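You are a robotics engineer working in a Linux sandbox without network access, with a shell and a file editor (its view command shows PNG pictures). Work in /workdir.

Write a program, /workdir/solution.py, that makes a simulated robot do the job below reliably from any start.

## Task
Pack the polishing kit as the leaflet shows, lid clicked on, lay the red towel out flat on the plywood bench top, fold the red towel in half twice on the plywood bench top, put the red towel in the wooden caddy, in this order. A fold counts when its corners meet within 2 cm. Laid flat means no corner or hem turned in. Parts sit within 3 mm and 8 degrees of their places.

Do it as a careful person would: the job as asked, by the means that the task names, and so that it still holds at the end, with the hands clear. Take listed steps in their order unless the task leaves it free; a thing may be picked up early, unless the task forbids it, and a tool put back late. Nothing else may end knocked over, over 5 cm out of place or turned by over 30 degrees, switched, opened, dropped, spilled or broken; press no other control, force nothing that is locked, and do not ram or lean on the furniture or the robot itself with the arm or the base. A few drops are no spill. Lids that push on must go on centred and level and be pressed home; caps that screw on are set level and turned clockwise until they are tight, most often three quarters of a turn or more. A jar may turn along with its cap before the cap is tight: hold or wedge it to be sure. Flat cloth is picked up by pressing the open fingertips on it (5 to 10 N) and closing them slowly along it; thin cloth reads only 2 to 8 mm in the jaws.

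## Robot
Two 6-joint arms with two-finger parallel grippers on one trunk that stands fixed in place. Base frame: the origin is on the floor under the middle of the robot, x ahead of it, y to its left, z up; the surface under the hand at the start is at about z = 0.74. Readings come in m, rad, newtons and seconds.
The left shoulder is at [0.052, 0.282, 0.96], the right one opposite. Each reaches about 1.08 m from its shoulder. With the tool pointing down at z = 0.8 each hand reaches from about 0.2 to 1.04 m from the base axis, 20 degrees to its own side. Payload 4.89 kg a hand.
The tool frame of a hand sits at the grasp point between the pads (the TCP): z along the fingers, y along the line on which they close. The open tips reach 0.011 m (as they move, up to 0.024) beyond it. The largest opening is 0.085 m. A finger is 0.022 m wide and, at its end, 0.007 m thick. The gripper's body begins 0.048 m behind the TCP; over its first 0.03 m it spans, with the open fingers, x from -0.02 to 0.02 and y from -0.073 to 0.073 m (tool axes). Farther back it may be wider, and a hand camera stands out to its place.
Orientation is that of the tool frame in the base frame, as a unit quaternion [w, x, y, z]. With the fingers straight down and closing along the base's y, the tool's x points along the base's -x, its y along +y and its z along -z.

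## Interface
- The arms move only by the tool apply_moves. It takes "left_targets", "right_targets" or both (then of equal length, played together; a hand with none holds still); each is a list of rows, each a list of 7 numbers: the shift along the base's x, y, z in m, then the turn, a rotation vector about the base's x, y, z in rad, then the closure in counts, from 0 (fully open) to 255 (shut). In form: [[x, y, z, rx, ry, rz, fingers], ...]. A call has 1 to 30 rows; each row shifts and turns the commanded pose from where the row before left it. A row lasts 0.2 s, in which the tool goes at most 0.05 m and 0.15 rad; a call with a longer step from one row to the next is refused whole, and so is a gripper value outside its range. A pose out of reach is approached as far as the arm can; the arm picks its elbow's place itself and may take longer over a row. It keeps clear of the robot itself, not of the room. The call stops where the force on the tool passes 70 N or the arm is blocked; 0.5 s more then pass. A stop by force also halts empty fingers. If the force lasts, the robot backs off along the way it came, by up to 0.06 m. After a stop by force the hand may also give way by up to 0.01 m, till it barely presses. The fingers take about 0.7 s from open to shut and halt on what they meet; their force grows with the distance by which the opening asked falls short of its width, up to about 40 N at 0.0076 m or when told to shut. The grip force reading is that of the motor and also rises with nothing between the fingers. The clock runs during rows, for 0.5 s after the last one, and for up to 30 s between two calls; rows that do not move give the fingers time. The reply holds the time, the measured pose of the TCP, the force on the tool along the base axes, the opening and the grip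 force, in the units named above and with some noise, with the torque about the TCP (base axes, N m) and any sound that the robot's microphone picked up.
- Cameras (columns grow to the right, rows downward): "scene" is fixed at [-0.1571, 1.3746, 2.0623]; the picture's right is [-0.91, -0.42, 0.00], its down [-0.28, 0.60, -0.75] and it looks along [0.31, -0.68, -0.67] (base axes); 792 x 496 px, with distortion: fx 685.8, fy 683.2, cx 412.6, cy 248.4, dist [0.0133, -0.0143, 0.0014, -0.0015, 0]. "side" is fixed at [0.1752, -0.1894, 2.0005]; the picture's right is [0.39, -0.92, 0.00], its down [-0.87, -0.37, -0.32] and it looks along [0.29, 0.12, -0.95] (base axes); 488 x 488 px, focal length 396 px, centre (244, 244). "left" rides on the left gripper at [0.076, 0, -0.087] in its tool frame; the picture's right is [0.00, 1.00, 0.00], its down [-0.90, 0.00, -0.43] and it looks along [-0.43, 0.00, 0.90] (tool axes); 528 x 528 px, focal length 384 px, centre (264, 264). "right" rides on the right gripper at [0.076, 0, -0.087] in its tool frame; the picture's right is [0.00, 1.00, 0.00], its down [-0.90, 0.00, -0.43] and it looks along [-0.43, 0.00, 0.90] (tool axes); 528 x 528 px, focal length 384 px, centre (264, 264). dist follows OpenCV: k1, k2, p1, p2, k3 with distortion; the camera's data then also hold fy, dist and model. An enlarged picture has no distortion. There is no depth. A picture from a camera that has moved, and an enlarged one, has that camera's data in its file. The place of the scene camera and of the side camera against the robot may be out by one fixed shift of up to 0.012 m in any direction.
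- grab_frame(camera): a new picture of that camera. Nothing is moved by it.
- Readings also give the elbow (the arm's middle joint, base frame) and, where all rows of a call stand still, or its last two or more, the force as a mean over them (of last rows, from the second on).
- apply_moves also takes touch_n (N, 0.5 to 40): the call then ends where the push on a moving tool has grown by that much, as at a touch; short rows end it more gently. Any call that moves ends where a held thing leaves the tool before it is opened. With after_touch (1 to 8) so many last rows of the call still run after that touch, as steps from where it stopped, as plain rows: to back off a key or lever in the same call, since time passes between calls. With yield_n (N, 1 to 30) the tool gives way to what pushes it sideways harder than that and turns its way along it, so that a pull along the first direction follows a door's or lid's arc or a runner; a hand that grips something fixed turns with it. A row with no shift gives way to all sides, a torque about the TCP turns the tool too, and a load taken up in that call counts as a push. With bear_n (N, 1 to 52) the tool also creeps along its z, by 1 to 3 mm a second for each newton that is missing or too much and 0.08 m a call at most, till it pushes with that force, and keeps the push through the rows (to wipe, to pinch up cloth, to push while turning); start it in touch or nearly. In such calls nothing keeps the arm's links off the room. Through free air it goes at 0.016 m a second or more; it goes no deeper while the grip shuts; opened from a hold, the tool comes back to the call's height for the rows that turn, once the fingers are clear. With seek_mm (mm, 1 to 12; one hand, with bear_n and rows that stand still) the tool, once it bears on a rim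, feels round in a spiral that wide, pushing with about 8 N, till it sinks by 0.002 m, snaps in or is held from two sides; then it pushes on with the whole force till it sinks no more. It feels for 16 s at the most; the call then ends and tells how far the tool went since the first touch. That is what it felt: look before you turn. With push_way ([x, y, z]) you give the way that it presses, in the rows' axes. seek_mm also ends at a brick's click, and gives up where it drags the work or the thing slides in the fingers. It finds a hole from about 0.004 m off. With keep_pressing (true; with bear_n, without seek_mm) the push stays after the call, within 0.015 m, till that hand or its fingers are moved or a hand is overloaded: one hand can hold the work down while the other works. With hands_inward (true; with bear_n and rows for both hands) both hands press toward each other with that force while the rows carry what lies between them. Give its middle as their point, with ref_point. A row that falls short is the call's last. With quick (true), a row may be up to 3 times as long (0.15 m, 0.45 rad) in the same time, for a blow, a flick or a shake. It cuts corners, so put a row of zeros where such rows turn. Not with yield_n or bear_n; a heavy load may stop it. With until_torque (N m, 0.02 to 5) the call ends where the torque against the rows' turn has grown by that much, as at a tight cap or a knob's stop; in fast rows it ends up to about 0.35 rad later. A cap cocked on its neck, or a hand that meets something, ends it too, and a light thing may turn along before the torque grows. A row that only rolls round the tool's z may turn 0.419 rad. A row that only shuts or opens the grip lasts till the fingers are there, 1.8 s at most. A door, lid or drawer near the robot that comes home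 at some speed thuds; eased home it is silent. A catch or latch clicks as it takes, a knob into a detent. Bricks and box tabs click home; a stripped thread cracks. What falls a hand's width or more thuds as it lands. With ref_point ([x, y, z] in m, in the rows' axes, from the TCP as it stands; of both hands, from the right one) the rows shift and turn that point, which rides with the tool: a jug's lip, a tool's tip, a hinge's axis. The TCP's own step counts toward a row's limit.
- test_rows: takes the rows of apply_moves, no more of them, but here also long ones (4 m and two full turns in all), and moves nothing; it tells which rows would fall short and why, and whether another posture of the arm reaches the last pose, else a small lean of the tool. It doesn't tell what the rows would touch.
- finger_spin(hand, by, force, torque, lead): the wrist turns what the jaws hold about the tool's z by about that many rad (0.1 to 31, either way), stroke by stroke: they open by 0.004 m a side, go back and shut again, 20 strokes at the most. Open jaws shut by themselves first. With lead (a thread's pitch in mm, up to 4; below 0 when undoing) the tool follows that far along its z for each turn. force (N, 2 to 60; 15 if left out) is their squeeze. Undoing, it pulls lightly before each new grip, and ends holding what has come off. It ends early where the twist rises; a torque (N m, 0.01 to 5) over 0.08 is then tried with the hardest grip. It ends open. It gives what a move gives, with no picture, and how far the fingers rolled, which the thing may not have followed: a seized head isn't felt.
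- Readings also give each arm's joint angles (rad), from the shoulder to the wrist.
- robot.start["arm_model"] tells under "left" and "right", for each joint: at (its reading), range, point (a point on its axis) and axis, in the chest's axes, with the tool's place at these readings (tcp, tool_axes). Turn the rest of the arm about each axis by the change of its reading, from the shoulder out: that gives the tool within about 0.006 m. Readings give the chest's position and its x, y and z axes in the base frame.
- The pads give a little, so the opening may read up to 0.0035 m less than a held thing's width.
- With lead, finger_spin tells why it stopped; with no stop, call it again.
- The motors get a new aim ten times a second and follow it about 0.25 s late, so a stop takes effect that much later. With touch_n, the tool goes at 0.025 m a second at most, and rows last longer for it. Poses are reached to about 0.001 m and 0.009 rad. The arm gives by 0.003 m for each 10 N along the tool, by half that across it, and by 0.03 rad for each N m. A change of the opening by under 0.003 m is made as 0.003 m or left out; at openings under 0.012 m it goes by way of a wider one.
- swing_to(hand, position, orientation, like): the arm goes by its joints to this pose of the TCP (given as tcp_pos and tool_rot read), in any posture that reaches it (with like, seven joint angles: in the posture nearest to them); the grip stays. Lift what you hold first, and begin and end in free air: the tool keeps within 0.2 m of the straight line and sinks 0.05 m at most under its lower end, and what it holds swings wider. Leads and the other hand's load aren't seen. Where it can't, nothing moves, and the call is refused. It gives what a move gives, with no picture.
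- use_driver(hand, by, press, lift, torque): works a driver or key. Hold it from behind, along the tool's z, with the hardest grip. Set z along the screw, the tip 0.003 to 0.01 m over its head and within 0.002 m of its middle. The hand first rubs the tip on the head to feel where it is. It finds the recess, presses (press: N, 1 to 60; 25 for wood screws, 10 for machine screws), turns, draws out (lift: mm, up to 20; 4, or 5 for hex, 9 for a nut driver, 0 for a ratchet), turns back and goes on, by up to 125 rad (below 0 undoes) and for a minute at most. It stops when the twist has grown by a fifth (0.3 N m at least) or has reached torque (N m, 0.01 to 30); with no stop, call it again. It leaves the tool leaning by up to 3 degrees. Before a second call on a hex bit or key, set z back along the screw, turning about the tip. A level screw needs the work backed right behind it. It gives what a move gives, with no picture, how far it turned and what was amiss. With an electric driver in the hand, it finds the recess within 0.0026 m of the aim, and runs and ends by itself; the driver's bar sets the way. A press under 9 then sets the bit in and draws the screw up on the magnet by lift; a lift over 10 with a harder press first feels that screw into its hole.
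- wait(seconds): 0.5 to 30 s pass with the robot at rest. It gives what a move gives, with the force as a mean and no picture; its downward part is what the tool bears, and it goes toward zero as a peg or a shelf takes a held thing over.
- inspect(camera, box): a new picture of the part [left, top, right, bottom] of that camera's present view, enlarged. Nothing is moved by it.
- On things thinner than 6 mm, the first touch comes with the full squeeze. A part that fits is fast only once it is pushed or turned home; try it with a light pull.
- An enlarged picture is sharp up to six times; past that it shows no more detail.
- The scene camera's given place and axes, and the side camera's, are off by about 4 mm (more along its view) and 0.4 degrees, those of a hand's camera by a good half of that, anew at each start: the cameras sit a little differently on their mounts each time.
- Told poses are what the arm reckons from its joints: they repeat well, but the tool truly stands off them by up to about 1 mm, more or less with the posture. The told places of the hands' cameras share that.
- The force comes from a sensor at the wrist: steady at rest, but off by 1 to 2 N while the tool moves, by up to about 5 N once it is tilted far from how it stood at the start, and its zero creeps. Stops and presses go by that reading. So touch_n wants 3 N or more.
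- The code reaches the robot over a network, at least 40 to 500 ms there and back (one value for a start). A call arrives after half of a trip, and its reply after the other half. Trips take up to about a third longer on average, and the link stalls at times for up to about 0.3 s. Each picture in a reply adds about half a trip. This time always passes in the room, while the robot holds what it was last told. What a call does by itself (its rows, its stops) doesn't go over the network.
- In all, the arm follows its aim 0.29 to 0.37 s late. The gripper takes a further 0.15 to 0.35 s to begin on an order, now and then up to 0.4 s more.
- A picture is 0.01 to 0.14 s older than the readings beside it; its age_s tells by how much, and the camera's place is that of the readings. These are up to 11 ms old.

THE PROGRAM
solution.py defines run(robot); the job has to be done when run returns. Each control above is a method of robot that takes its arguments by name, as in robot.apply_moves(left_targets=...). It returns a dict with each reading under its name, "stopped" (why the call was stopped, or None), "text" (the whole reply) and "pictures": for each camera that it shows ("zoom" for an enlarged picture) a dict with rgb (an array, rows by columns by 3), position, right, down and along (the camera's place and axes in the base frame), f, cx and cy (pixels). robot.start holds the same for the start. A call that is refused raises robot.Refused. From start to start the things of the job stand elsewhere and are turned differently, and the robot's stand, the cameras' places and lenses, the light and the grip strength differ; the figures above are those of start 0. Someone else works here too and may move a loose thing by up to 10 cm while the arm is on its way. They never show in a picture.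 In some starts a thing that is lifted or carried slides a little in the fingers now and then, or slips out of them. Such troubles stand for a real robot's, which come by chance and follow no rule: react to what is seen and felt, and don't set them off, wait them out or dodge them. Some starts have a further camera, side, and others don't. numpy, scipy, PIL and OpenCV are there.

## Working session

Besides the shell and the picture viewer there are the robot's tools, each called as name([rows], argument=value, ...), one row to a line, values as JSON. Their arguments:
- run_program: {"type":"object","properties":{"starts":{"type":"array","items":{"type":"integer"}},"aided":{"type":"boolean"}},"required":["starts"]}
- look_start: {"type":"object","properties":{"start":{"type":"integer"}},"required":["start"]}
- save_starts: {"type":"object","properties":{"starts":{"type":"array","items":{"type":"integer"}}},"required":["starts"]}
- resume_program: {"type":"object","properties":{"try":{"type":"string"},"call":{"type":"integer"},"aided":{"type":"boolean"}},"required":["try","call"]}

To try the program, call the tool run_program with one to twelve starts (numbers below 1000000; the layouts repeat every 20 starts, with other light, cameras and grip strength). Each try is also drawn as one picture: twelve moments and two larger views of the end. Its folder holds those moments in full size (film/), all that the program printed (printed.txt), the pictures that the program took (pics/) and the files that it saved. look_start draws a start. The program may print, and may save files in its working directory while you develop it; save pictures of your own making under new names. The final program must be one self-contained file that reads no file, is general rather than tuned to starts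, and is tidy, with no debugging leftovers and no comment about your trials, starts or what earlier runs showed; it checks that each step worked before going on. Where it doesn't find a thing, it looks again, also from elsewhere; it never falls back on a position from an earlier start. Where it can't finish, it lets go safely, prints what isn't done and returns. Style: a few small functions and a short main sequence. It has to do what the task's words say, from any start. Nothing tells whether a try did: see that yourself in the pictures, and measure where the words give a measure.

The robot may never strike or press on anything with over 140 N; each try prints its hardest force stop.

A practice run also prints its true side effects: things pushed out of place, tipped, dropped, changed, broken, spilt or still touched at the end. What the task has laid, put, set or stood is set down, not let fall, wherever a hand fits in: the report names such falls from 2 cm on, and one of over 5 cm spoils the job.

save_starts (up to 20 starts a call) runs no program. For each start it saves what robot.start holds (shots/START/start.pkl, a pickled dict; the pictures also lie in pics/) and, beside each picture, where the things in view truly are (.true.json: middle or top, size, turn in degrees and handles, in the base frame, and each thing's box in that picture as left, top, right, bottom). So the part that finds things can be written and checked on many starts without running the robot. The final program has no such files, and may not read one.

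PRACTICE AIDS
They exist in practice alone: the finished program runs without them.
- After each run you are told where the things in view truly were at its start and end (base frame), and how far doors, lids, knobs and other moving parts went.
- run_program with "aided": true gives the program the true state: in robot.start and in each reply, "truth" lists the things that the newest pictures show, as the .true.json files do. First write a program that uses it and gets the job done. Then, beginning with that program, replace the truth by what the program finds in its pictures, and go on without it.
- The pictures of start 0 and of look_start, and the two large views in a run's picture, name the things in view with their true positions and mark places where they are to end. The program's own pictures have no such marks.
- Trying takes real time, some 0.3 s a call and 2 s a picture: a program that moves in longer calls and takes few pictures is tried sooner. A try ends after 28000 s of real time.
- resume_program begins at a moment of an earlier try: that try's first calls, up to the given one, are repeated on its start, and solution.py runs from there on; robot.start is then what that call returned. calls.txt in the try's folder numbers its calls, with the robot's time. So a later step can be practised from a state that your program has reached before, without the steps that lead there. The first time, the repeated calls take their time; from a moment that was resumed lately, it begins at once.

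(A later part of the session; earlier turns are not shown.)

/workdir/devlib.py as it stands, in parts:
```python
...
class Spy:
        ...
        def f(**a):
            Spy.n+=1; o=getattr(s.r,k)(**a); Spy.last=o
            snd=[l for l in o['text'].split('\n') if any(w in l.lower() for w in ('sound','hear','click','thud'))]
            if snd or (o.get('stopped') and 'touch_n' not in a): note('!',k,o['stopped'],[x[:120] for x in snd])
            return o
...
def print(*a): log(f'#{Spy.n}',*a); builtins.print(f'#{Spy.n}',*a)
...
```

```bash
cd /workdir; cat src/c_kit.py
```

```text
# ---------------------------------------------------------------- finding the kit

class Job:
    """The robot and all that it has found out."""

    def __init__(self, robot):
        self.robot, self.arms, self.room = robot, Arms(robot), Room()
        self.mounts = {hand: np.zeros(6) for hand in HANDS}
        self.packed = []
        self.grip = None

    def look(self, hand=RIGHT):
        return View(self.robot.grab_frame(camera=hand)["pictures"][hand], self.mounts[hand])

    def look_from(self, pose):
        self.arms.travel({RIGHT: pose}, 0.125, rest=2, width=OPEN)
        return self.look()


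def in_sight(view, points):
    """Whether the points lie within the picture and clear of the open fingers."""
    column, row = view.pixel(points).T
    return (abs(column - 264) < 250) & (10 < row) & (row < np.where(abs(column - 264) < 100, 450, 310))


def find_part(view, room, part):
    """The part's foot and axis as this picture shows them, or None."""
    fits = []
    for spot in spots(view, part.key, 0.6 * part.height):
        if in_sight(view, spot) and room.front < spot[0] < room.leaflet + 0.03 and spot[1] > room.wall:
            on_tin = part is LID and TIN in room.places and np.linalg.norm((spot - room.places[TIN][0])[:2]) < 0.03
            ground = at(spot, SOCKET_FLOOR + 0.026 if on_tin else room.level(spot))
            fits.append((*fit_part(view, part, ground, reach=25), UP))
            if part is not LID:
                fits.append(fit_lying(view, part, ground + part.radius * UP))
    if part is STICK and TIN in room.places:
        fits = [fit for fit in fits if np.linalg.norm(fit[1] + fit[2] * 0.025 - room.places[TIN][0] - 0.025 * UP) > 0.03]
    fits = [fit for fit in fits if fit[1][0] < room.leaflet - 0.012]
    score, *place = max(fits, key=lambda fit: fit[0] + 0.05 * fit[2][2], default=(0,))
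    return place if score > part.sure else None


def track(view, part, place, within):
    """The part's place as a close picture shows it; it must still be about where it was."""
    foot, axis = place
    if axis[2] > 0.5:
        score, *found = *fit_part(view, part, foot, reach=30), UP
    else:
        score, *found = fit_lying(view, part, foot + axis * part.height / 2, [bearing(axis)])
    note("track", part, float(score), found[0] - foot)  #D
    if score < 0.55 * part.sure or np.linalg.norm(found[0] - foot) > within:
        raise Trouble(f"the {part.name} is not where it was")
    return found


def survey(job):
    """Look over the bench from several places until the caddy and all loose parts are found."""
    room, views = job.room, []
    room.caddy, room.places, room.towel = None, {}, []
    for ahead, y, z, yaw in [(0.15, -0.3, 1.2, 0), (0.1, 0, 1.17, 0), (0.22, -0.18, 1.15, 0.7),
                             (0.04, -0.35, 1.15, 0), (0.1, 0.08, 1.08, 0.6)]:
        views.append(job.look_from((room.front + ahead, y, z, yaw + 0.15 * (room.setbacks % 3), -0.05, 0)))
        if room.caddy is None and (found := find_caddy(views[-1], job.packed))[0] > 0.65:
            room.caddy = found[1]
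            room.places.update({part: (seat_of(room, part), UP) for part in job.packed})
        for part in KIT:
            if part not in room.places and (place := find_part(views[-1], room, part)):
                room.places[part] = place
        cloth = views[-1].chart(views[-1].shares["towel"], (0, -1), (60, 90), 0.02)
        room.towel += list(0.02 * np.argwhere(cloth > 0.9) - (0, 1))
        if room.caddy is not None and len(room.places) == len(KIT):
            break
    if room.caddy is None:
        raise Trouble("cannot see the caddy")
    for part in KIT[len(job.packed):][:1]:
        if part not in room.places:
            raise Trouble(f"cannot see the {part.name}")
    return views


def calibrate_camera(job):
    """Look at the tin with the hand turned several ways, to learn how the camera really sits."""
    views, (foot, _) = survey(job), job.room.places[TIN]
    for yaw in (-1.6, 1.6, 0):
        options = [(posed(foot, (0.02, 0, 0.14), (turn, lean, 0)), 0.03 * abs(lean) + 0.004 * abs(turn - yaw))
                   for turn, lean in product(YAWS, LEANS)]
        views.append(job.look_from(job.room.best_pose(RIGHT, options, OPEN)[0]))
    fits = [(view, *fit_part(view, TIN, foot)) for view in views]
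    tops = [(view, place + TIN.height * UP) for view, score, place in fits if score > 0.7]
    if min(score for _, score, _ in fits[-3:]) < 0.7 or np.ptp([top for _, top in tops], axis=0).max() > 0.015:
        raise Trouble("the tin did not stay in one place")
    job.mounts[RIGHT] = calibrate([(view, view.pixel(top), top[2]) for view, top in tops])


# ---------------------------------------------------------------- handling the kit

YAWS = np.arange(-2.2, 2.21, 0.2)
LEANS = np.arange(-0.6, 0.61, 0.1)


@dataclass
class Grip:
    """A part in the right hand: its foot and its axis in the tool frame."""
    part: Part
    foot: np.ndarray
    axis: np.ndarray

    @classmethod
    def at(cls, part, place, pose):
        back = attitude(pose[3:]).inv()
        return cls(part, back.apply(place[0] - pose[:3]), back.apply(place[1].copy()))

    def place(self, pose):
        turn = attitude(pose[3:])
        return pose[:3] + turn.apply(self.foot), turn.apply(self.axis)

    def upright(self, foot, yaw):
        """The pose that stands the part on this point."""
        return posed(foot, self.foot, (yaw, np.arctan2(self.axis[0], -self.axis[2]), 0))


def grasp_pose(part, place, angles):
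    """The pose that has the fingertips on both sides of the part."""
    foot, axis = place
    corner = 0.011 * abs(np.sin(angles[1]))
    if axis[2] > 0.5:
        tips = foot + (part.grip + corner) * UP
    else:
        tips = foot + axis * (0.5 * part.height - 0.002) + (0.003 + corner - part.radius) * UP
    return posed(tips, (0, 0, tip_reach(2 * part.radius)), angles)


def seat_of(room, part):
    """Where the part's foot is to end."""
    return at(from_caddy(room.caddy, [part.socket, SOCKET_ROW]), SOCKET_FLOOR + 0.022 * (part is LID))


def plan_seating(room, part):
    """Angles of the hand for taking the standing part and for seating it, with one lean for both."""
    plans = []
    for lean in LEANS:
        (take, first), (put, second) = [
            room.best_pose(RIGHT, [(grasp_pose(part, place, (yaw, lean, 0)), 0.002 * abs(yaw)) for yaw in YAWS],
                           2 * part.radius + spare, ignore)
            for place, spare, ignore in [(room.places[part], 0.016, [part]),
                                         ((seat_of(room, part), UP), 0.008, [part, TIN, "caddy"])]]
        plans.append((min(first, second) + 0.2 * (first + second) - 0.025 * abs(lean), take[3:], put[3:]))
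    return max(plans, key=lambda plan: plan[0])[1:]


def sight_seat(job, part, angles):
    """Look at the part's socket, or at the tin for the lid, from close by."""
    seat = seat_of(job.room, part)
    view = job.look_from(shifted(grasp_pose(part, (seat, UP), angles), 0.09 * UP))
    if part is LID:
        score, middle = fit_part(view, TIN, at(seat, SOCKET_FLOOR), reach=20, sunk=BLOCK_TOP - SOCKET_FLOOR)
    else:
        score, middle = fit_socket(view, part, seat[:2])
    if score < 0.55:
        raise Trouble(f"the place for the {part.name} is not where it was")
    job.room.caddy[:2] += middle[:2] - seat[:2]


def take(job, part, angles):
    """Come down on the part in stages, looking at it each time, and grip it."""
    arms, room, width = job.arms, job.room, 2 * part.radius + 0.016
    for over in (0.1, 0.06):
        view = job.look_from(shifted(grasp_pose(part, room.places[part], angles), over * UP))
        room.places[part] = track(view, part, room.places[part], 0.014)
    pose = grasp_pose(part, room.places[part], angles)
    arms.go(RIGHT, shifted(pose, 0.06 * UP), width=width, rest=2)
    if not (arms.go(RIGHT, pose, step=0.01, touch_n=4) and arms.settle(RIGHT, pose)):
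        raise Trouble(f"the way down to the {part.name} is blocked")
    if room.places[part][1][2] > 0.5:
        track(job.look(), part, room.places[part], 0.008)
    arms.jaws([RIGHT], 2 * part.radius - 0.003, rows=3)
    arms.jaws([RIGHT], 2 * part.radius - 0.016, rows=3)
    if abs(arms.width(RIGHT) - 2 * part.radius + 0.002) > 0.006:
        raise Trouble(f"the {part.name} is not in the hand")
    job.grip = Grip.at(part, room.places.pop(part), pose)
    job.grip.foot[1] = 0


def lift_needed(room, grip, pose):
    """How far the pose must rise for hand and part to clear what is under them, even if the part slides down."""
    (foot, axis), part, radius = grip.place(pose), grip.part, grip.part.radius
    slide = min(0.016, part.height - part.grip)
    ends = np.array([foot, foot + axis * part.height]) + (radius * abs(axis[2]) - slide) * UP
    balls = np.r_[hand_balls(pose, 2 * radius), np.c_[ends, [radius] * 2]]
    lifts = [np.where(aside < balls[:, 3] + 0.012, balls[:, 3] + 0.008 - above, -1)
             for aside, above in room.obstacles(balls)]
    return max(np.max(lifts), BENCH + room.level(foot) + 0.004 - (balls[-2:, 2] - radius).min(),
               BENCH + 0.003 - (balls[:-2, 2] - balls[:-2, 3]).min())


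def carry(job, goal):
    """Bring the held part over the goal, slowly and no higher than the things on the way need."""
    room, grip, start, routes = job.room, job.grip, job.arms.pose(RIGHT), []
    way = goal - start
    count = 3 + int(max(np.linalg.norm(way[:2]) / 0.015, np.abs(way[3:]).sum() / 0.12))
    share = np.linspace(0, 1, count)
    for bulge, skew in [(0, 1), *product((-0.16, -0.1, -0.05, 0.05, 0.1, 0.16), (0.6, 1.6))]:
        poses = start + np.outer(share, way)
        poses[:, :2] += np.outer(bulge * np.sin(np.pi * share ** skew), across(heading(bearing(way))))
        heights = poses[:, 2] + [lift_needed(room, grip, pose) for pose in poses]
        steps = np.abs(np.subtract.outer(range(count), range(count)))
        poses[:, 2] = (heights - 0.012 * np.maximum(steps - 1, 0)).max(axis=1)
        feet = np.array([grip.place(pose)[0] for pose in poses])
        tight = min(min(room.clearance(RIGHT, pose, 2 * grip.part.radius) for pose in poses[1:-1:2]),
                    feet[1:, 0].min() - room.front - 0.03, 0)
        length = np.linalg.norm(np.diff(poses[:, :2], axis=0), axis=1).sum()
        routes.append((length * (np.mean(feet[:, 2]) - BENCH + 0.03) - tight, poses))
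    _, poses = min(routes, key=lambda route: route[0])
    if not (job.arms.go(RIGHT, *poses, step=0.024, rest=1) and job.arms.settle(RIGHT, poses[-1])):
        raise Trouble(f"the {grip.part.name} slipped out")


def lower(job, pose, force):
    """Come straight down until something bears; give how far over the pose that was."""
    job.arms.go(RIGHT, shifted(pose, -0.007 * UP), step=0.002, touch_n=force)
    return job.arms.pose(RIGHT)[2] - pose[2]


def let_go(job):
    """Open the right hand a little and lift it clear."""
    arms, job.grip = job.arms, None
    arms.jaws([RIGHT], min(OPEN, arms.width(RIGHT) + 0.012), rows=3)
    for _ in range(2):
        if arms.raise_by([RIGHT], max(0, BENCH + 0.125 - arms.pose(RIGHT)[2]), step=0.02):
            break


def free_spot(room, near):
    """A clear place on the bench, in easy reach and not far from this point."""
    points = np.array([at(xy) for xy in product(np.arange(room.front + 0.12, min(room.leaflet - 0.15, 0.76), 0.02),
                                                np.arange(room.wall + 0.25, 0.05, 0.02))])
    gaps = [aside for aside, _ in room.obstacles(points, ["caddy"])]
    gaps.append((np.abs(to_caddy(room.caddy, points[:, :2])) - CADDY_HALF).max(axis=1))
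    gaps += [np.linalg.norm(points[:, :2] - point, axis=1) + 0.03 for point in room.towel]
    return points[np.argmax(np.minimum(np.min(gaps, axis=0), 0.09) - 0.1 * np.linalg.norm(points - near, axis=1))]


def grasps_along(part, place, leans):
    """Poses with these leans that take a fallen part by its sides."""
    yaws = [yaw for yaw in bearing(place[1]) + np.pi * np.arange(-1, 2) if abs(yaw) < 2.3]
    return [grasp_pose(part, place, (yaw, lean, 0)) for yaw, lean in product(yaws, leans)]


def righting_grasp(room, part, place):
    """The best pose for taking a fallen part so that the hand can tip it upright, and its worth."""
    options = [(pose, 0) for pose in grasps_along(part, place, (1.07, -0.5))
               if pose[4] * heading(pose[3]) @ place[1][:2] > 0]
    return room.best_pose(RIGHT, options, 2 * part.radius + 0.016, [part], enough=0.01)


def set_aside(job, standing=True):
    """Put the held part down at a clear place: on its foot, or on its side so that it can be stood up from there."""
    room, grip, pose = job.room, job.grip, job.arms.pose(RIGHT)
    spot, middle = free_spot(room, pose[:3]), grip.foot + grip.axis * grip.part.height / 2
    if standing:
        options = [(grip.upright(spot, yaw), 0.002 * abs(yaw - pose[3])) for yaw in YAWS]
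    else:
        goals = [posed(spot + grip.part.radius * UP, middle, (yaw, pose[4], 0)) for yaw in YAWS]
        options = [(goal, 0.001 * abs(goal[3]) - 2 * righting_grasp(room, grip.part, grip.place(goal))[1])
                   for goal in goals]
    goal, _ = room.best_pose(RIGHT, options, 2 * grip.part.radius + 0.012)
    carry(job, goal)
    lower(job, goal, 5)
    note("aside", job.arms.pose(RIGHT)[:3] - goal[:3], goal)  #D
    let_go(job)
    room.caddy = None


def stand_up(job, part):
    """Stand a fallen part on its foot, or else lay it where there is room to do that."""
    room, place = job.room, job.room.places[part]
    pose, worth = righting_grasp(room, part, place)
    if worth < 0.004:
        options = [(pose, 0.02 * abs(pose[4])) for pose in grasps_along(part, place, LEANS)]
        pose, _ = room.best_pose(RIGHT, options, 2 * part.radius + 0.016, [part])
    note("stand", part, place[0], place[1], worth, pose)  #D
    take(job, part, pose[3:])
    set_aside(job, standing=worth >= 0.004)


def seat_part(job, yaw):
    """Carry the held part to its seat and set it in."""
    arms, part = job.arms, job.grip.part
    home = job.grip.upright(seat_of(job.room, part), yaw)
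    carry(job, home)
    view = job.look()
    inhand(job, view, job.grip)  #D
    if not caddy_stays(view, job.room.caddy):
        raise Trouble("the caddy has moved")
    short = lower(job, home, 12)
    if abs(short) > 0.003: note("down", part, short)  #D
    if short > 0.004:
        arms.jaws([RIGHT], arms.asked[RIGHT], rows=2, bear_n=12, seek_mm=4, push_way=[0, 0, -1])
        note("seek", part, arms.pose(RIGHT)[:3] - home[:3])  #D
        if arms.pose(RIGHT)[2] - home[2] > 0.008:
            raise Trouble(f"the {part.name} does not go in")
        job.room.caddy[:2] += 0.5 * (arms.pose(RIGHT) - home)[:2]
    let_go(job)


def press_home(job, part, angles):
    """Feel with the fingertips whether the part sits at its depth; the lid is pressed until it clicks."""
    arms, width = job.arms, 0.026 if part in (TIN, LID) else 0.0
    pose = posed(seat_of(job.room, part) + part.height * UP, (0, 0, tip_reach(width)), angles)
    pose[2] += 0.011 * abs(np.sin(angles[1]))
    arms.travel({RIGHT: shifted(pose, 0.025 * UP)}, 0.125, width=width, rest=2)
    proud = lower(job, pose, 5)
    if abs(proud) > 0.003: note("top", part, proud)  #D
    for force in (35, 48):
        if part is LID and -0.005 < proud < 0.006 and (force == 35 or not arms.clicked):
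            arms.jaws([RIGHT], width, rows=8, bear_n=force, push_way=[0, 0, -1])
    arms.raise_by([RIGHT], 0.006, step=0.003)
    let_go(job)
    return -0.005 < proud < 0.006 and (part is not LID or arms.clicked)


def pack(job, part):
    """One try at getting the part into its place, or at least to where it can be taken."""
    room, (foot, axis) = job.room, job.room.places[part]
    if axis[2] < 0.5:
        return stand_up(job, part)
    taking, putting = plan_seating(room, part)
    if room.level(foot) < BLOCK_TOP:
        sight_seat(job, part, putting)
        job.arms.clicked = False
        take(job, part, taking)
        seat_part(job, putting[0])
        if not press_home(job, part, putting):
            raise Trouble(f"the {part.name} does not sit in its place")
    elif np.linalg.norm((foot - seat_of(room, part))[:2]) > 0.012 or not press_home(job, part, putting):
        take(job, part, taking)
        return set_aside(job)
    room.places[part] = (seat_of(room, part), UP)
    job.packed.append(part)


def put_away(job):
    """After a mishap, set down whatever is still held; all must then be looked for afresh."""
    try:
        if job.grip and job.arms.width(RIGHT) > 2 * job.grip.part.radius - 0.008:
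            set_aside(job)
    except Trouble as trouble:
        print("Also:", trouble)
    let_go(job)
    job.room.caddy = None


def pack_kit(job):
    job.arms.move({LEFT: [PARKED[LEFT]], RIGHT: [(0.48, -0.3, 1.2, 0, 0, 0)]}, rest=1)
    find_edges(job.look(), job.room)
    for _ in range(20):
        try:
            if not job.mounts[RIGHT].any():
                calibrate_camera(job)
            if job.room.caddy is None or KIT[len(job.packed)] not in job.room.places:
                survey(job)
            pack(job, KIT[len(job.packed)])
        except Trouble as trouble:
            print("Trying again:", trouble)
            job.room.setbacks += 1
            put_away(job)
        if len(job.packed) == len(KIT):
            return
    raise Trouble(f"the {KIT[len(job.packed)].name} is not in its place")
```

```bash
cd /workdir; cat devlib.py exp.py; echo ----; ls runs | tail -40
```

```text
import pickle
np.set_printoptions(precision=4, suppress=True, linewidth=150, legacy='1.25')
def thing(truth,name,key='centre'):
    truth=truth['things'] if isinstance(truth,dict) else truth
    return next((t for t in truth if t['name']==name and key in t),None)
def fmt(a):
    if isinstance(a,Part): return a.name
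    if isinstance(a,np.ndarray): return str((a*1000).round(1) if np.abs(a).max()<0.2 else a.round(2))
    if isinstance(a,float): return f'{a:.3f}'
    return str(a)
class Spy:
    n=0
    def __init__(s,r): s.r=r; s.start=r.start; s.Refused=r.Refused
    def __getattr__(s,k):
        def f(**a):
            Spy.n+=1; o=getattr(s.r,k)(**a); Spy.last=o
            snd=[l for l in o['text'].split('\n') if any(w in l.lower() for w in ('sound','hear','click','thud'))]
            if snd or (o.get('stopped') and 'touch_n' not in a): note('!',k,o['stopped'],[x[:120] for x in snd])
            return o
        return f
import builtins
def log(*a):
    with open('log.txt','a') as f: builtins.print(*a,file=f)
def print(*a): log(f'#{Spy.n}',*a); builtins.print(f'#{Spy.n}',*a)
def note(*a): log(f'#{Spy.n}',*map(fmt,a))
TRUE={'wax tin':'wax tin','tin lid':'tin lid','brush':'round waxing brush','phial':'phial of polish','wax stick':'carnauba stick'}
def inhand(job,view,grip):
    pose=job.arms.pose(RIGHT); foot,axis=grip.place(pose); back=attitude(pose[3:]).inv()
    sc,f=fit_part(view,grip.part,foot,axis,reach=30)
    t=thing(Spy.last['truth'],TRUE[grip.part.name]) if 'truth' in Spy.last else None
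    if np.linalg.norm(f-foot)>0.003 or (t and np.linalg.norm(np.array(t["centre"])-foot-axis*grip.part.height/2)>0.002): note("inhand",grip.part,float(sc),back.apply(f-foot),*( ('true',back.apply(np.array(t['centre'])-foot-axis*grip.part.height/2),np.diff(t['foot_top_z'])) if t else ()))
def snap(job,size=0.45):
    c=job.robot.start['pictures'].get('scene')
    if c is None: c=getattr(job,'scene',None) or job.robot.grab_frame(camera='scene')['pictures']['scene']; job.scene=c
    p=(job.arms.pose(RIGHT)[:3]*0.7+job.arms.pose(LEFT)[:3]*0.3) if job.arms.pose(RIGHT)[1]>-0.15 else job.arms.pose(RIGHT)[:3]
    p[2]=0.83; d=p-c['position']; z=d@c['along']; u=c['cx']+c['f']*(d@c['right'])/z; v=c['cy']+c['f']*(d@c['down'])/z; h=size/z*c['f']/2
    job.robot.inspect(camera='scene',box=[int(max(u-h,0)),int(max(v-h,0)),int(min(u+h,792)),int(min(v+h,496))])
    t=thing(Spy.last['truth'],'red towel') if 'truth' in Spy.last else None
    if t: log('      hang',(1000*(np.array(t['own_corners'])-[*job.arms.pose(RIGHT)[:2],0.74])).round().astype(int).tolist())
def tw(tag,outline=None):
    t=thing(Spy.last['truth'],'red towel') if 'truth' in Spy.last else None
    extra=''
    if outline is not None:
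        m,a,b=box_of(outline); extra='box %dx%d fill %.3f area %.3f'%(2000*np.linalg.norm(a),2000*np.linalg.norm(b),area_of(outline)/4/np.linalg.norm(a)/np.linalg.norm(b),area_of(outline)/TOWEL**2)
    if not t: return note(tag,extra)
    c=np.array(t['own_corners']); D=lambda i,j:int(1000*np.linalg.norm(c[i,:2]-c[j,:2])); I=lambda v:np.round(1000*v).astype(int).tolist()
    pairs=[(i,j) for i in range(4) for j in range(i) if D(i,j)<120]
    if len(pairs)>2: o=np.argsort(c[:,2]); extra+=' GAP %d %s'%(max(D(i,j) for i in range(4) for j in range(i)),I((c[o[1:]]-c[o[0]])[:,:2]))
    elif pairs: extra+=' GAP %d %s'%(max(D(*p) for p in pairs),[I(np.diff(c[sorted(p,key=lambda i:c[i,2])],axis=0)[0,:2]) for p in pairs])
    else: extra+=' diag %d %d'%(D(0,2),D(1,3))
    note(tag,'open',t['lies_open'],'top',int(1000*(t['top_z']-0.74)),extra)
def prepare(robot):
    job=Job(Spy(robot)); job.packed=list(KIT) if robot.start['time']>1 else []
    job.arms.travel({LEFT: PARKED[LEFT], RIGHT: (0.48, -0.3, 1.2, 0, 0, 0)}, rest=1,width=OPEN)
    find_edges(job.look(), job.room); survey(job)
    return job
def quick(robot):
    job=Job(Spy(robot)); job.packed=list(KIT)
    tr=job.robot.grab_frame(camera='scene')['truth']; T=lambda n,k='centre':thing(tr,n,k)
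    job.scene=Spy.last['pictures']['scene']
    room=job.room; b=T('plywood bench top','top'); room.front=b['top'][0]-0.35; room.wall=b['top'][1]-0.595; room.leaflet=room.front+0.46
    c=T('wooden caddy'); room.caddy=np.array([*c['centre'][:2],np.radians(c['yaw'])])
    for p in KIT:
        t=T(TRUE[p.name])
        if t: room.places[p]=(np.array([*t['centre'][:2],t['foot_top_z'][0]]),UP)
    return job

HOMEY=0
def true_corners():
    t=thing(Spy.last['truth'],'red towel') if 'truth' in Spy.last else None
    return np.array(t['own_corners']) if t else np.zeros((4,3))
def mark(job):
    job.robot.grab_frame(camera='scene'); c=true_corners(); o=np.argsort(c[:,0]); job.ref=(c,sorted(o[:2],key=lambda i:c[i,1])+sorted(o[2:],key=lambda i:c[i,1]))
def rel(tag,job):
    h=RIGHT; job.robot.inspect(camera=h,box=[114,200,414,500]); p=job.arms.pose(h); p=p[:3]+attitude(p[3:]).apply([0,0,0.024]); c0,o=job.ref; c=true_corners(); d=(c-[*p[:2],0.74])[o]*1000
    I=lambda v:np.round(v).astype(int)
    log('   ',tag,'w',round(job.arms.width(LEFT)*1000,1),round(job.arms.width(RIGHT)*1000,1),'x',I(d[:,0]),'y',I(d[:,1]),'z',I(d[:,2]),'far moved',I(1000*(c-c0)[o[2:],:2]).tolist())
def resumed(robot):
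    robot=Spy(robot); robot.start=robot.wait(seconds=0.5)
    tr=robot.grab_frame(camera='scene')['truth']; T=lambda n,k='centre':thing(tr,n,k)
    job=Job(robot); job.packed=list(KIT); job.scene=Spy.last['pictures']['scene']
    room=job.room; b=T('plywood bench top','top'); job.true_front=room.front=b['top'][0]-0.35; room.wall=b['top'][1]-0.595; room.leaflet=room.front+0.46
    c=T('wooden caddy'); room.caddy=np.array([*c['centre'][:2],np.radians(c['yaw'])])
    room.places={p:(seat_of(room,p),UP) for p in KIT}
    return job
def showlog(): builtins.print(open('log.txt').read())
def begin(job):
    tr=job.robot.start.get('truth'); b=thing(tr,'plywood bench top','top') if tr else None
    job.true_front=b['top'][0]-0.35 if b else 0
main=run
def run(robot):
    import re
    main(Spy(robot))
    L=open('log.txt').read().split('\n')
    builtins.print('spreads',sum('spread' in l for l in L),'slides',sum(' slid open' in l for l in L),'gaps',*[re.search(r'(FOLDS \d|TRAY)',l).group()[-1]+':'+re.search(r'GAP (\d+)',l).group(1) for l in L if re.search('(FOLDS [12]|TRAY).*GAP',l)])
----
049_start26
049_start27
049_start28
049_start31
049_start34
049_start37
049_start39
049_start49
049_start53
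050_start39
051_start34
052_start21
053_start21
054_start60
054_start61
054_start62
054_start63
054_start64
054_start65
054_start66
054_start67
054_start68
054_start69
055_start60
056_start60
057_start61
058_start61
059_start62
060_start62
061_start1
061_start11
061_start22
061_start25
061_start7
061_start8
062_start22
062_start24
062_start25
062_start26
062_start33
```

```bash
cd /workdir; sed -n 133,152p runs/054_start62/calls.txt | cut -c1-260; ls runs/054_start62; cat exp_pinch.py; cat pick.py; cat tmp/ed.py
```

```text
133 287.6 s apply_moves
134 291.5 s apply_moves
135 291.9 s grab_frame
136 292.9 s test_rows
137 298.2 s apply_moves
138 299.8 s apply_moves
139 302.0 s apply_moves
140 310.0 s apply_moves
141 314.0 s apply_moves
142 316.7 s apply_moves
143 319.7 s apply_moves
144 322.5 s apply_moves
145 324.3 s apply_moves
146 327.4 s apply_moves
147 331.8 s apply_moves
148 332.1 s grab_frame
149 333.2 s test_rows
150 338.6 s apply_moves
151 340.2 s apply_moves
152 342.4 s apply_moves
calls.txt
film
film.png
pics
printed.txt
solution.py
SET=[(0.035,0.04,7,0),(0.04,0.048,7,0),(0.045,0.055,7,0),(0.052,0.065,7,0),(0.045,0.055,11,0),(0.05,0.05,7,1)]
def pinch_trials(robot,job):
    arms=job.arms; rng=np.random.default_rng(int(robot.start['right_tcp_pos'][0]*1e4))
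    spread(job); res={}
    for k in range(12):
        inset,width,force,along=S=SET[k%6]
        outline,_=see_towel(job,LEFT,job.room.home(),DIAGONAL); ends=tips_of(outline)[(k//6)%2]
        spots=share_out([tip.inset(inset+rng.uniform(-.003,.003))+rng.uniform(-.003,.003,2) for tip in ends]); chord=spots[LEFT]-spots[RIGHT]
        yaw=jaw_yaw(chord if along else across(chord))
        plan=plan_routes(job,{h:[(at(spots[h]),yaw)] for h in HANDS}); poses={h:plan[h][0] for h in HANDS}
        press_on(job,poses,width,force)
        for _ in range(3):
            arms.asked.update({h:min(OPEN,max(0.0,arms.width(h))) for h in HANDS})
            if arms.jaws(HANDS,0.0,rows=9,bear_n=force,push_way=[0,0,-1]): break
        w0=[round(arms.width(h)*1e4) for h in HANDS]
        arms.move({h:[shifted(poses[h],0.01*UP),shifted(poses[h],np.r_[0.002*SIDE[h]*unit(chord),0.03])] for h in HANDS},step=0.015,rest=1)
        w1=[round(arms.width(h)*1e4) for h in HANDS]; f=[round(float(np.linalg.norm(arms.force(h)[:2]))) for h in HANDS]
        arms.move({h:[shifted(poses[h],0.005*UP)] for h in HANDS},step=0.015); release(job)
        outline,_=see_towel(job,LEFT,job.room.home(),DIAGONAL); a=area_of(outline)/TOWEL**2
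        res.setdefault(k%6,[]).append(f'{w0[0]}>{w1[0]} {w0[1]}>{w1[1]} f{max(f)} a{a*100:.0f}')
        note(k,res[k%6][-1])
        try: spread(job)
        except Trouble as t: print(t); break
    for k,v in res.items(): builtins.print(k,*v,sep=' | ')
real_carry=carry; DROPPED=set()
def drop_carry(job,goal):
    part=job.grip.part
    if part in DROPPED or part.height<0.04: return real_carry(job,goal)
    DROPPED.add(part); arms=job.arms; go=arms.go
    def cut(hand,*w,**o):
        k=int(RNG.integers(1,max(2,len(w)//2))); last=w[k-1].copy(); last[4]+=RNG.choice([-0.45,0.45]); last[3]+=RNG.uniform(-.5,.5)
        go(hand,*w[:k-1],last,**o); arms.jaws([RIGHT],arms.width(RIGHT)+0.02,rows=2); job.grip=None
        note('DROP',part,k,len(w)); return False
    arms.go=cut
    try: real_carry(job,goal)
    finally: del arms.go
def begin(job): pass
def run(robot):
    global RNG,carry
    RNG=np.random.default_rng(int(robot.start['pictures']['right']['rgb'].sum())); carry=drop_carry
    job=Job(Spy(robot))
    try: pack_kit(job); pinch_trials(robot,job)
    except Trouble as t: print('FAILED',t)
import sys,glob
from PIL import Image,ImageDraw
# usage: pick.py cols size run:num[:crop] ...
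cols,sz=int(sys.argv[1]),int(sys.argv[2]); it=sys.argv[3:]
W=Image.new('RGB',(cols*sz,sz*((len(it)+cols-1)//cols)))
for i,s in enumerate(it):
    r,n,*c=s.split(':'); f=[f for f in sorted(glob.glob(f'/workdir/runs/{r.replace("_","_start")}/pics/{n}*.png'))][0]
    im=Image.open(f).convert('RGB')
    if c: im=im.crop((84,0,444,360))
    im=im.resize((sz,int(sz*im.size[1]/im.size[0])),Image.LANCZOS); ImageDraw.Draw(im).text((3,3),s,fill=(0,255,255)); W.paste(im,((i%cols)*sz,(i//cols)*sz))
W.save('/workdir/tmp/sheet.png')
def sub(f,old,new):
    f='/workdir/src/'+f; s=open(f).read(); assert s.count(old)==1,(f,s.count(old),old[:60]); open(f,'w').write(s.replace(old,new))
def between(f,a,b,new):
    g='/workdir/src/'+f; s=open(g).read(); i=s.index(a); j=s.index(b,i) if b else len(s); open(g,'w').write(s[:i]+new+s[j:])
```

```bash
cd /workdir; cat tmp/near.py; cat tmp/last.py; grep -n grab runs/054_start62/calls.txt | sed -n '25,70p' | awk '{printf "%s ", $1}'; ls runs/054_start62/pics | grep left | grep png | tr '\n' ' '
```

```text
import sys,glob,subprocess
# near.py cols size run:call ... -> picture nearest after the given call number (by calls.txt order)
def pic(r,c,k=0):
    d=f'/workdir/runs/{r.replace("_","_start")}'; calls=[l.split() for l in open(d+'/calls.txt') if l[0].isdigit()]
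    n=sum(1 for x in calls if int(x[0])<c and x[-1] in('grab_frame','inspect'))
    fs=[f for f in sorted(glob.glob(d+'/pics/*.png')) if not f.split('/')[-1].startswith('000')]
    return r+':'+fs[min(n+k,len(fs)-1)].split('/')[-1][:3]
it=[]
for s in sys.argv[3:]:
    r,c,*k=s.split(':'); it+=[pic(r,int(c),int(j)) for j in (k[0].split(',') if k else [0])]
subprocess.run(['python','/workdir/pick.py',*sys.argv[1:3],*it])
import sys,glob
from PIL import Image
r=sorted(glob.glob('/workdir/runs/'+sys.argv[1]+'*'))[-1]; n=int(sys.argv[2]); sz=int(sys.argv[3]) if len(sys.argv)>3 else 500; cols=int(sys.argv[4]) if len(sys.argv)>4 else n
fs=[f for f in sorted(glob.glob(r+'/pics/*.png')) if 'scene' not in f and 'side' not in f][-n:]
W=Image.new('RGB',(sz*cols,sz*((n+cols-1)//cols))); [W.paste(Image.open(f).convert('RGB').resize((sz,sz),Image.LANCZOS),(sz*(i%cols),sz*(i//cols))) for i,f in enumerate(fs)]; W.save('/workdir/tmp/sheet.png')
101:101 111:111 113:113 115:115 118:118 122:122 135:135 148:148 157:157 166:166 175:175 184:184 193:193 202:202 215:215 224:224 233:233 242:242 251:251 260:260 269:269 278:278 287:287 296:296 305:305 314:314 317:317 324:324 326:326 349:349 356:356 363:363 381:381 383:383 390:390 408:408 410:410 417:417 439:439 447:447 454:454 456:456 474:474 000_left.png 168_left.png 183_left.png 193_left.png 203_left.png 213_left.png 223_left.png 233_left.png 243_left.png 257_left.png 267_left.png 277_left.png 287_left.png 296_left.png 306_left.png 316_left.png 325_left.png 335_left.png 345_left.png 354_left.png 364_left.png 
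```

```bash
cd /workdir; python pick.py 5 380 054_62:168 054_62:183 054_62:193 054_62:203 054_62:213 054_62:223 054_62:233 054_62:243 054_62:257 054_62:267 054_62:287 054_62:306 054_62:325 054_62:345 054_62:364
```

```text
(no output)
```

View /workdir/tmp/sheet.png

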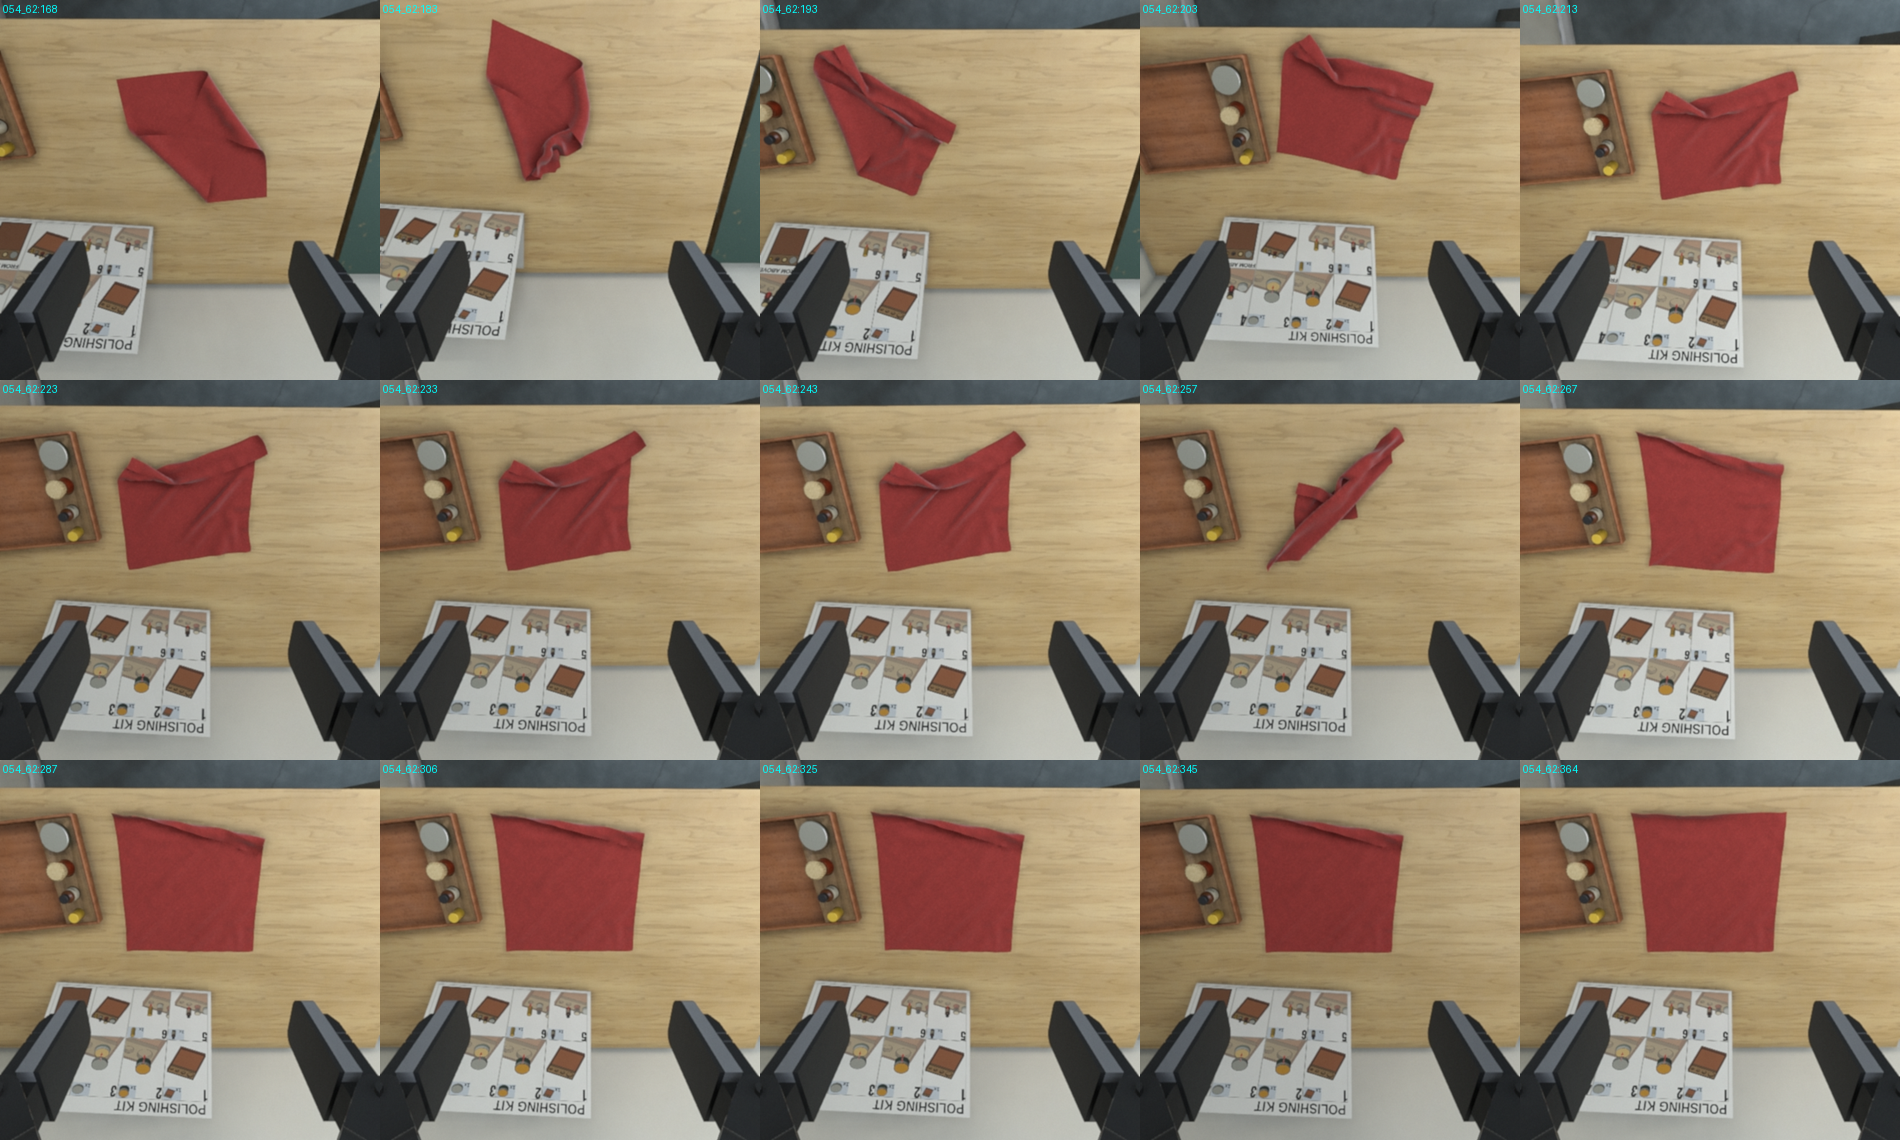

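```bash
cd /workdir; cat vis.py; cat tools.py | head -60; cat > tmp/flat.py <<'E'
from vis import *
import glob,json,sys
from PIL import Image
def load(f):
    j=json.load(open(f[:-4]+'.json')); 
    return j
fs=sorted(glob.glob('runs/054_start62/pics/364*'))
print(fs); print(open([f for f in fs if f.endswith('json')][0]).read()[:600])
E
./py tmp/flat.py
```

```text
import sys; sys.path.insert(0,'/workdir')
from tools import *
import glob as _g
for f in sorted(_g.glob('/workdir/src/[a-y]_*.py')): exec(compile(open(f).read(),f,'exec'))
np.set_printoptions(precision=4,suppress=True,linewidth=170)
TN=dict(zip(['wax tin','tin lid','round waxing brush','phial of polish','carnauba stick'],KIT))
def logs(pat='011'):
    for r in sorted(_g.glob(f'/workdir/runs/{pat}*')):
        s=int(r.split('start')[1]); yield s,truth(s),pickle.load(open(r+'/log.pkl','rb'))
PAL=dict(wood=(200,170,110),pale=(255,255,200),tray=(150,80,40),towel=(255,0,120),yellow=(255,255,0),grey=(180,200,255),black=(0,0,0),red=(255,0,0),brown=(70,30,0),green=(0,160,0))
def classes(v): return sum(v.shares[k][...,None]*np.array(c) for k,c in PAL.items()).astype(np.uint8)
def load(f):
    if ':' in f:
        r,n=f.split(':'); f=sorted(_g.glob(f'/workdir/runs/{r.replace("_","_start")}/pics/{n}*.png'))[0]
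    d=json.load(open(f[:-4]+'.json')); d={k:(np.array(v) if isinstance(v,list) else v) for k,v in d.items()}; d['rgb']=cv2.imread(f)[...,::-1].copy(); return d
import json
import json,pickle,numpy as np,cv2
def truth(s):
    T={}
    for c in ['scene','side','left','right']:
        try:
            for t in json.load(open(f'/workdir/shots/{s}/pics/000_{c}.true.json'))['things']:
                T[t['name']+('_top' if 'top' in t else '')]=t
        except FileNotFoundError: pass
    return T
def start(s): return pickle.load(open(f'/workdir/shots/{s}/start.pkl','rb'))
import glob
from PIL import Image
def load(path):
    c=json.load(open(path[:-4]+'.json')); c={k:(np.array(v) if isinstance(v,list) else v) for k,v in c.items()}
    c['rgb']=np.array(Image.open(path).convert('RGB')); return c
def pics(run,pat=''): return sorted(glob.glob(f'/workdir/runs/{run}*/pics/*{pat}*.png'))
def project(c,p):
    d=np.asarray(p)-c['position']; z=d@c['along']
    return np.stack([c['cx']+c['f']*(d@c['right'])/z, c['cy']+c.get('fy',c['f'])*(d@c['down'])/z],-1)
def rect(c,o,ux,uy,nx,ny,res,z):
    X,Y=np.meshgrid((np.arange(nx)-nx/2)*res,(np.arange(ny)-ny/2)*res)
    P=np.asarray(o)[:2]+X[...,None]*ux+Y[...,None]*uy; P=np.dstack([P,np.full(X.shape,z)])
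    uv=project(c,P).astype(np.float32)-0.5
    return cv2.remap(c['rgb'],uv[...,0],uv[...,1],cv2.INTER_LINEAR)
def save(name,im): Image.fromarray(im).save('/workdir/tmp/'+name)
['runs/054_start62/pics/364_left.json', 'runs/054_start62/pics/364_left.png']
{"position": [0.4984, 0.0431, 1.3922], "right": [0.0053, 1.0, -0.0013], "down": [0.9044, -0.0042, 0.4266], "along": [0.4266, -0.0035, -0.9044], "f": 384.5, "cx": 264.0, "cy": 264.0, "age_s": 0.104}
```

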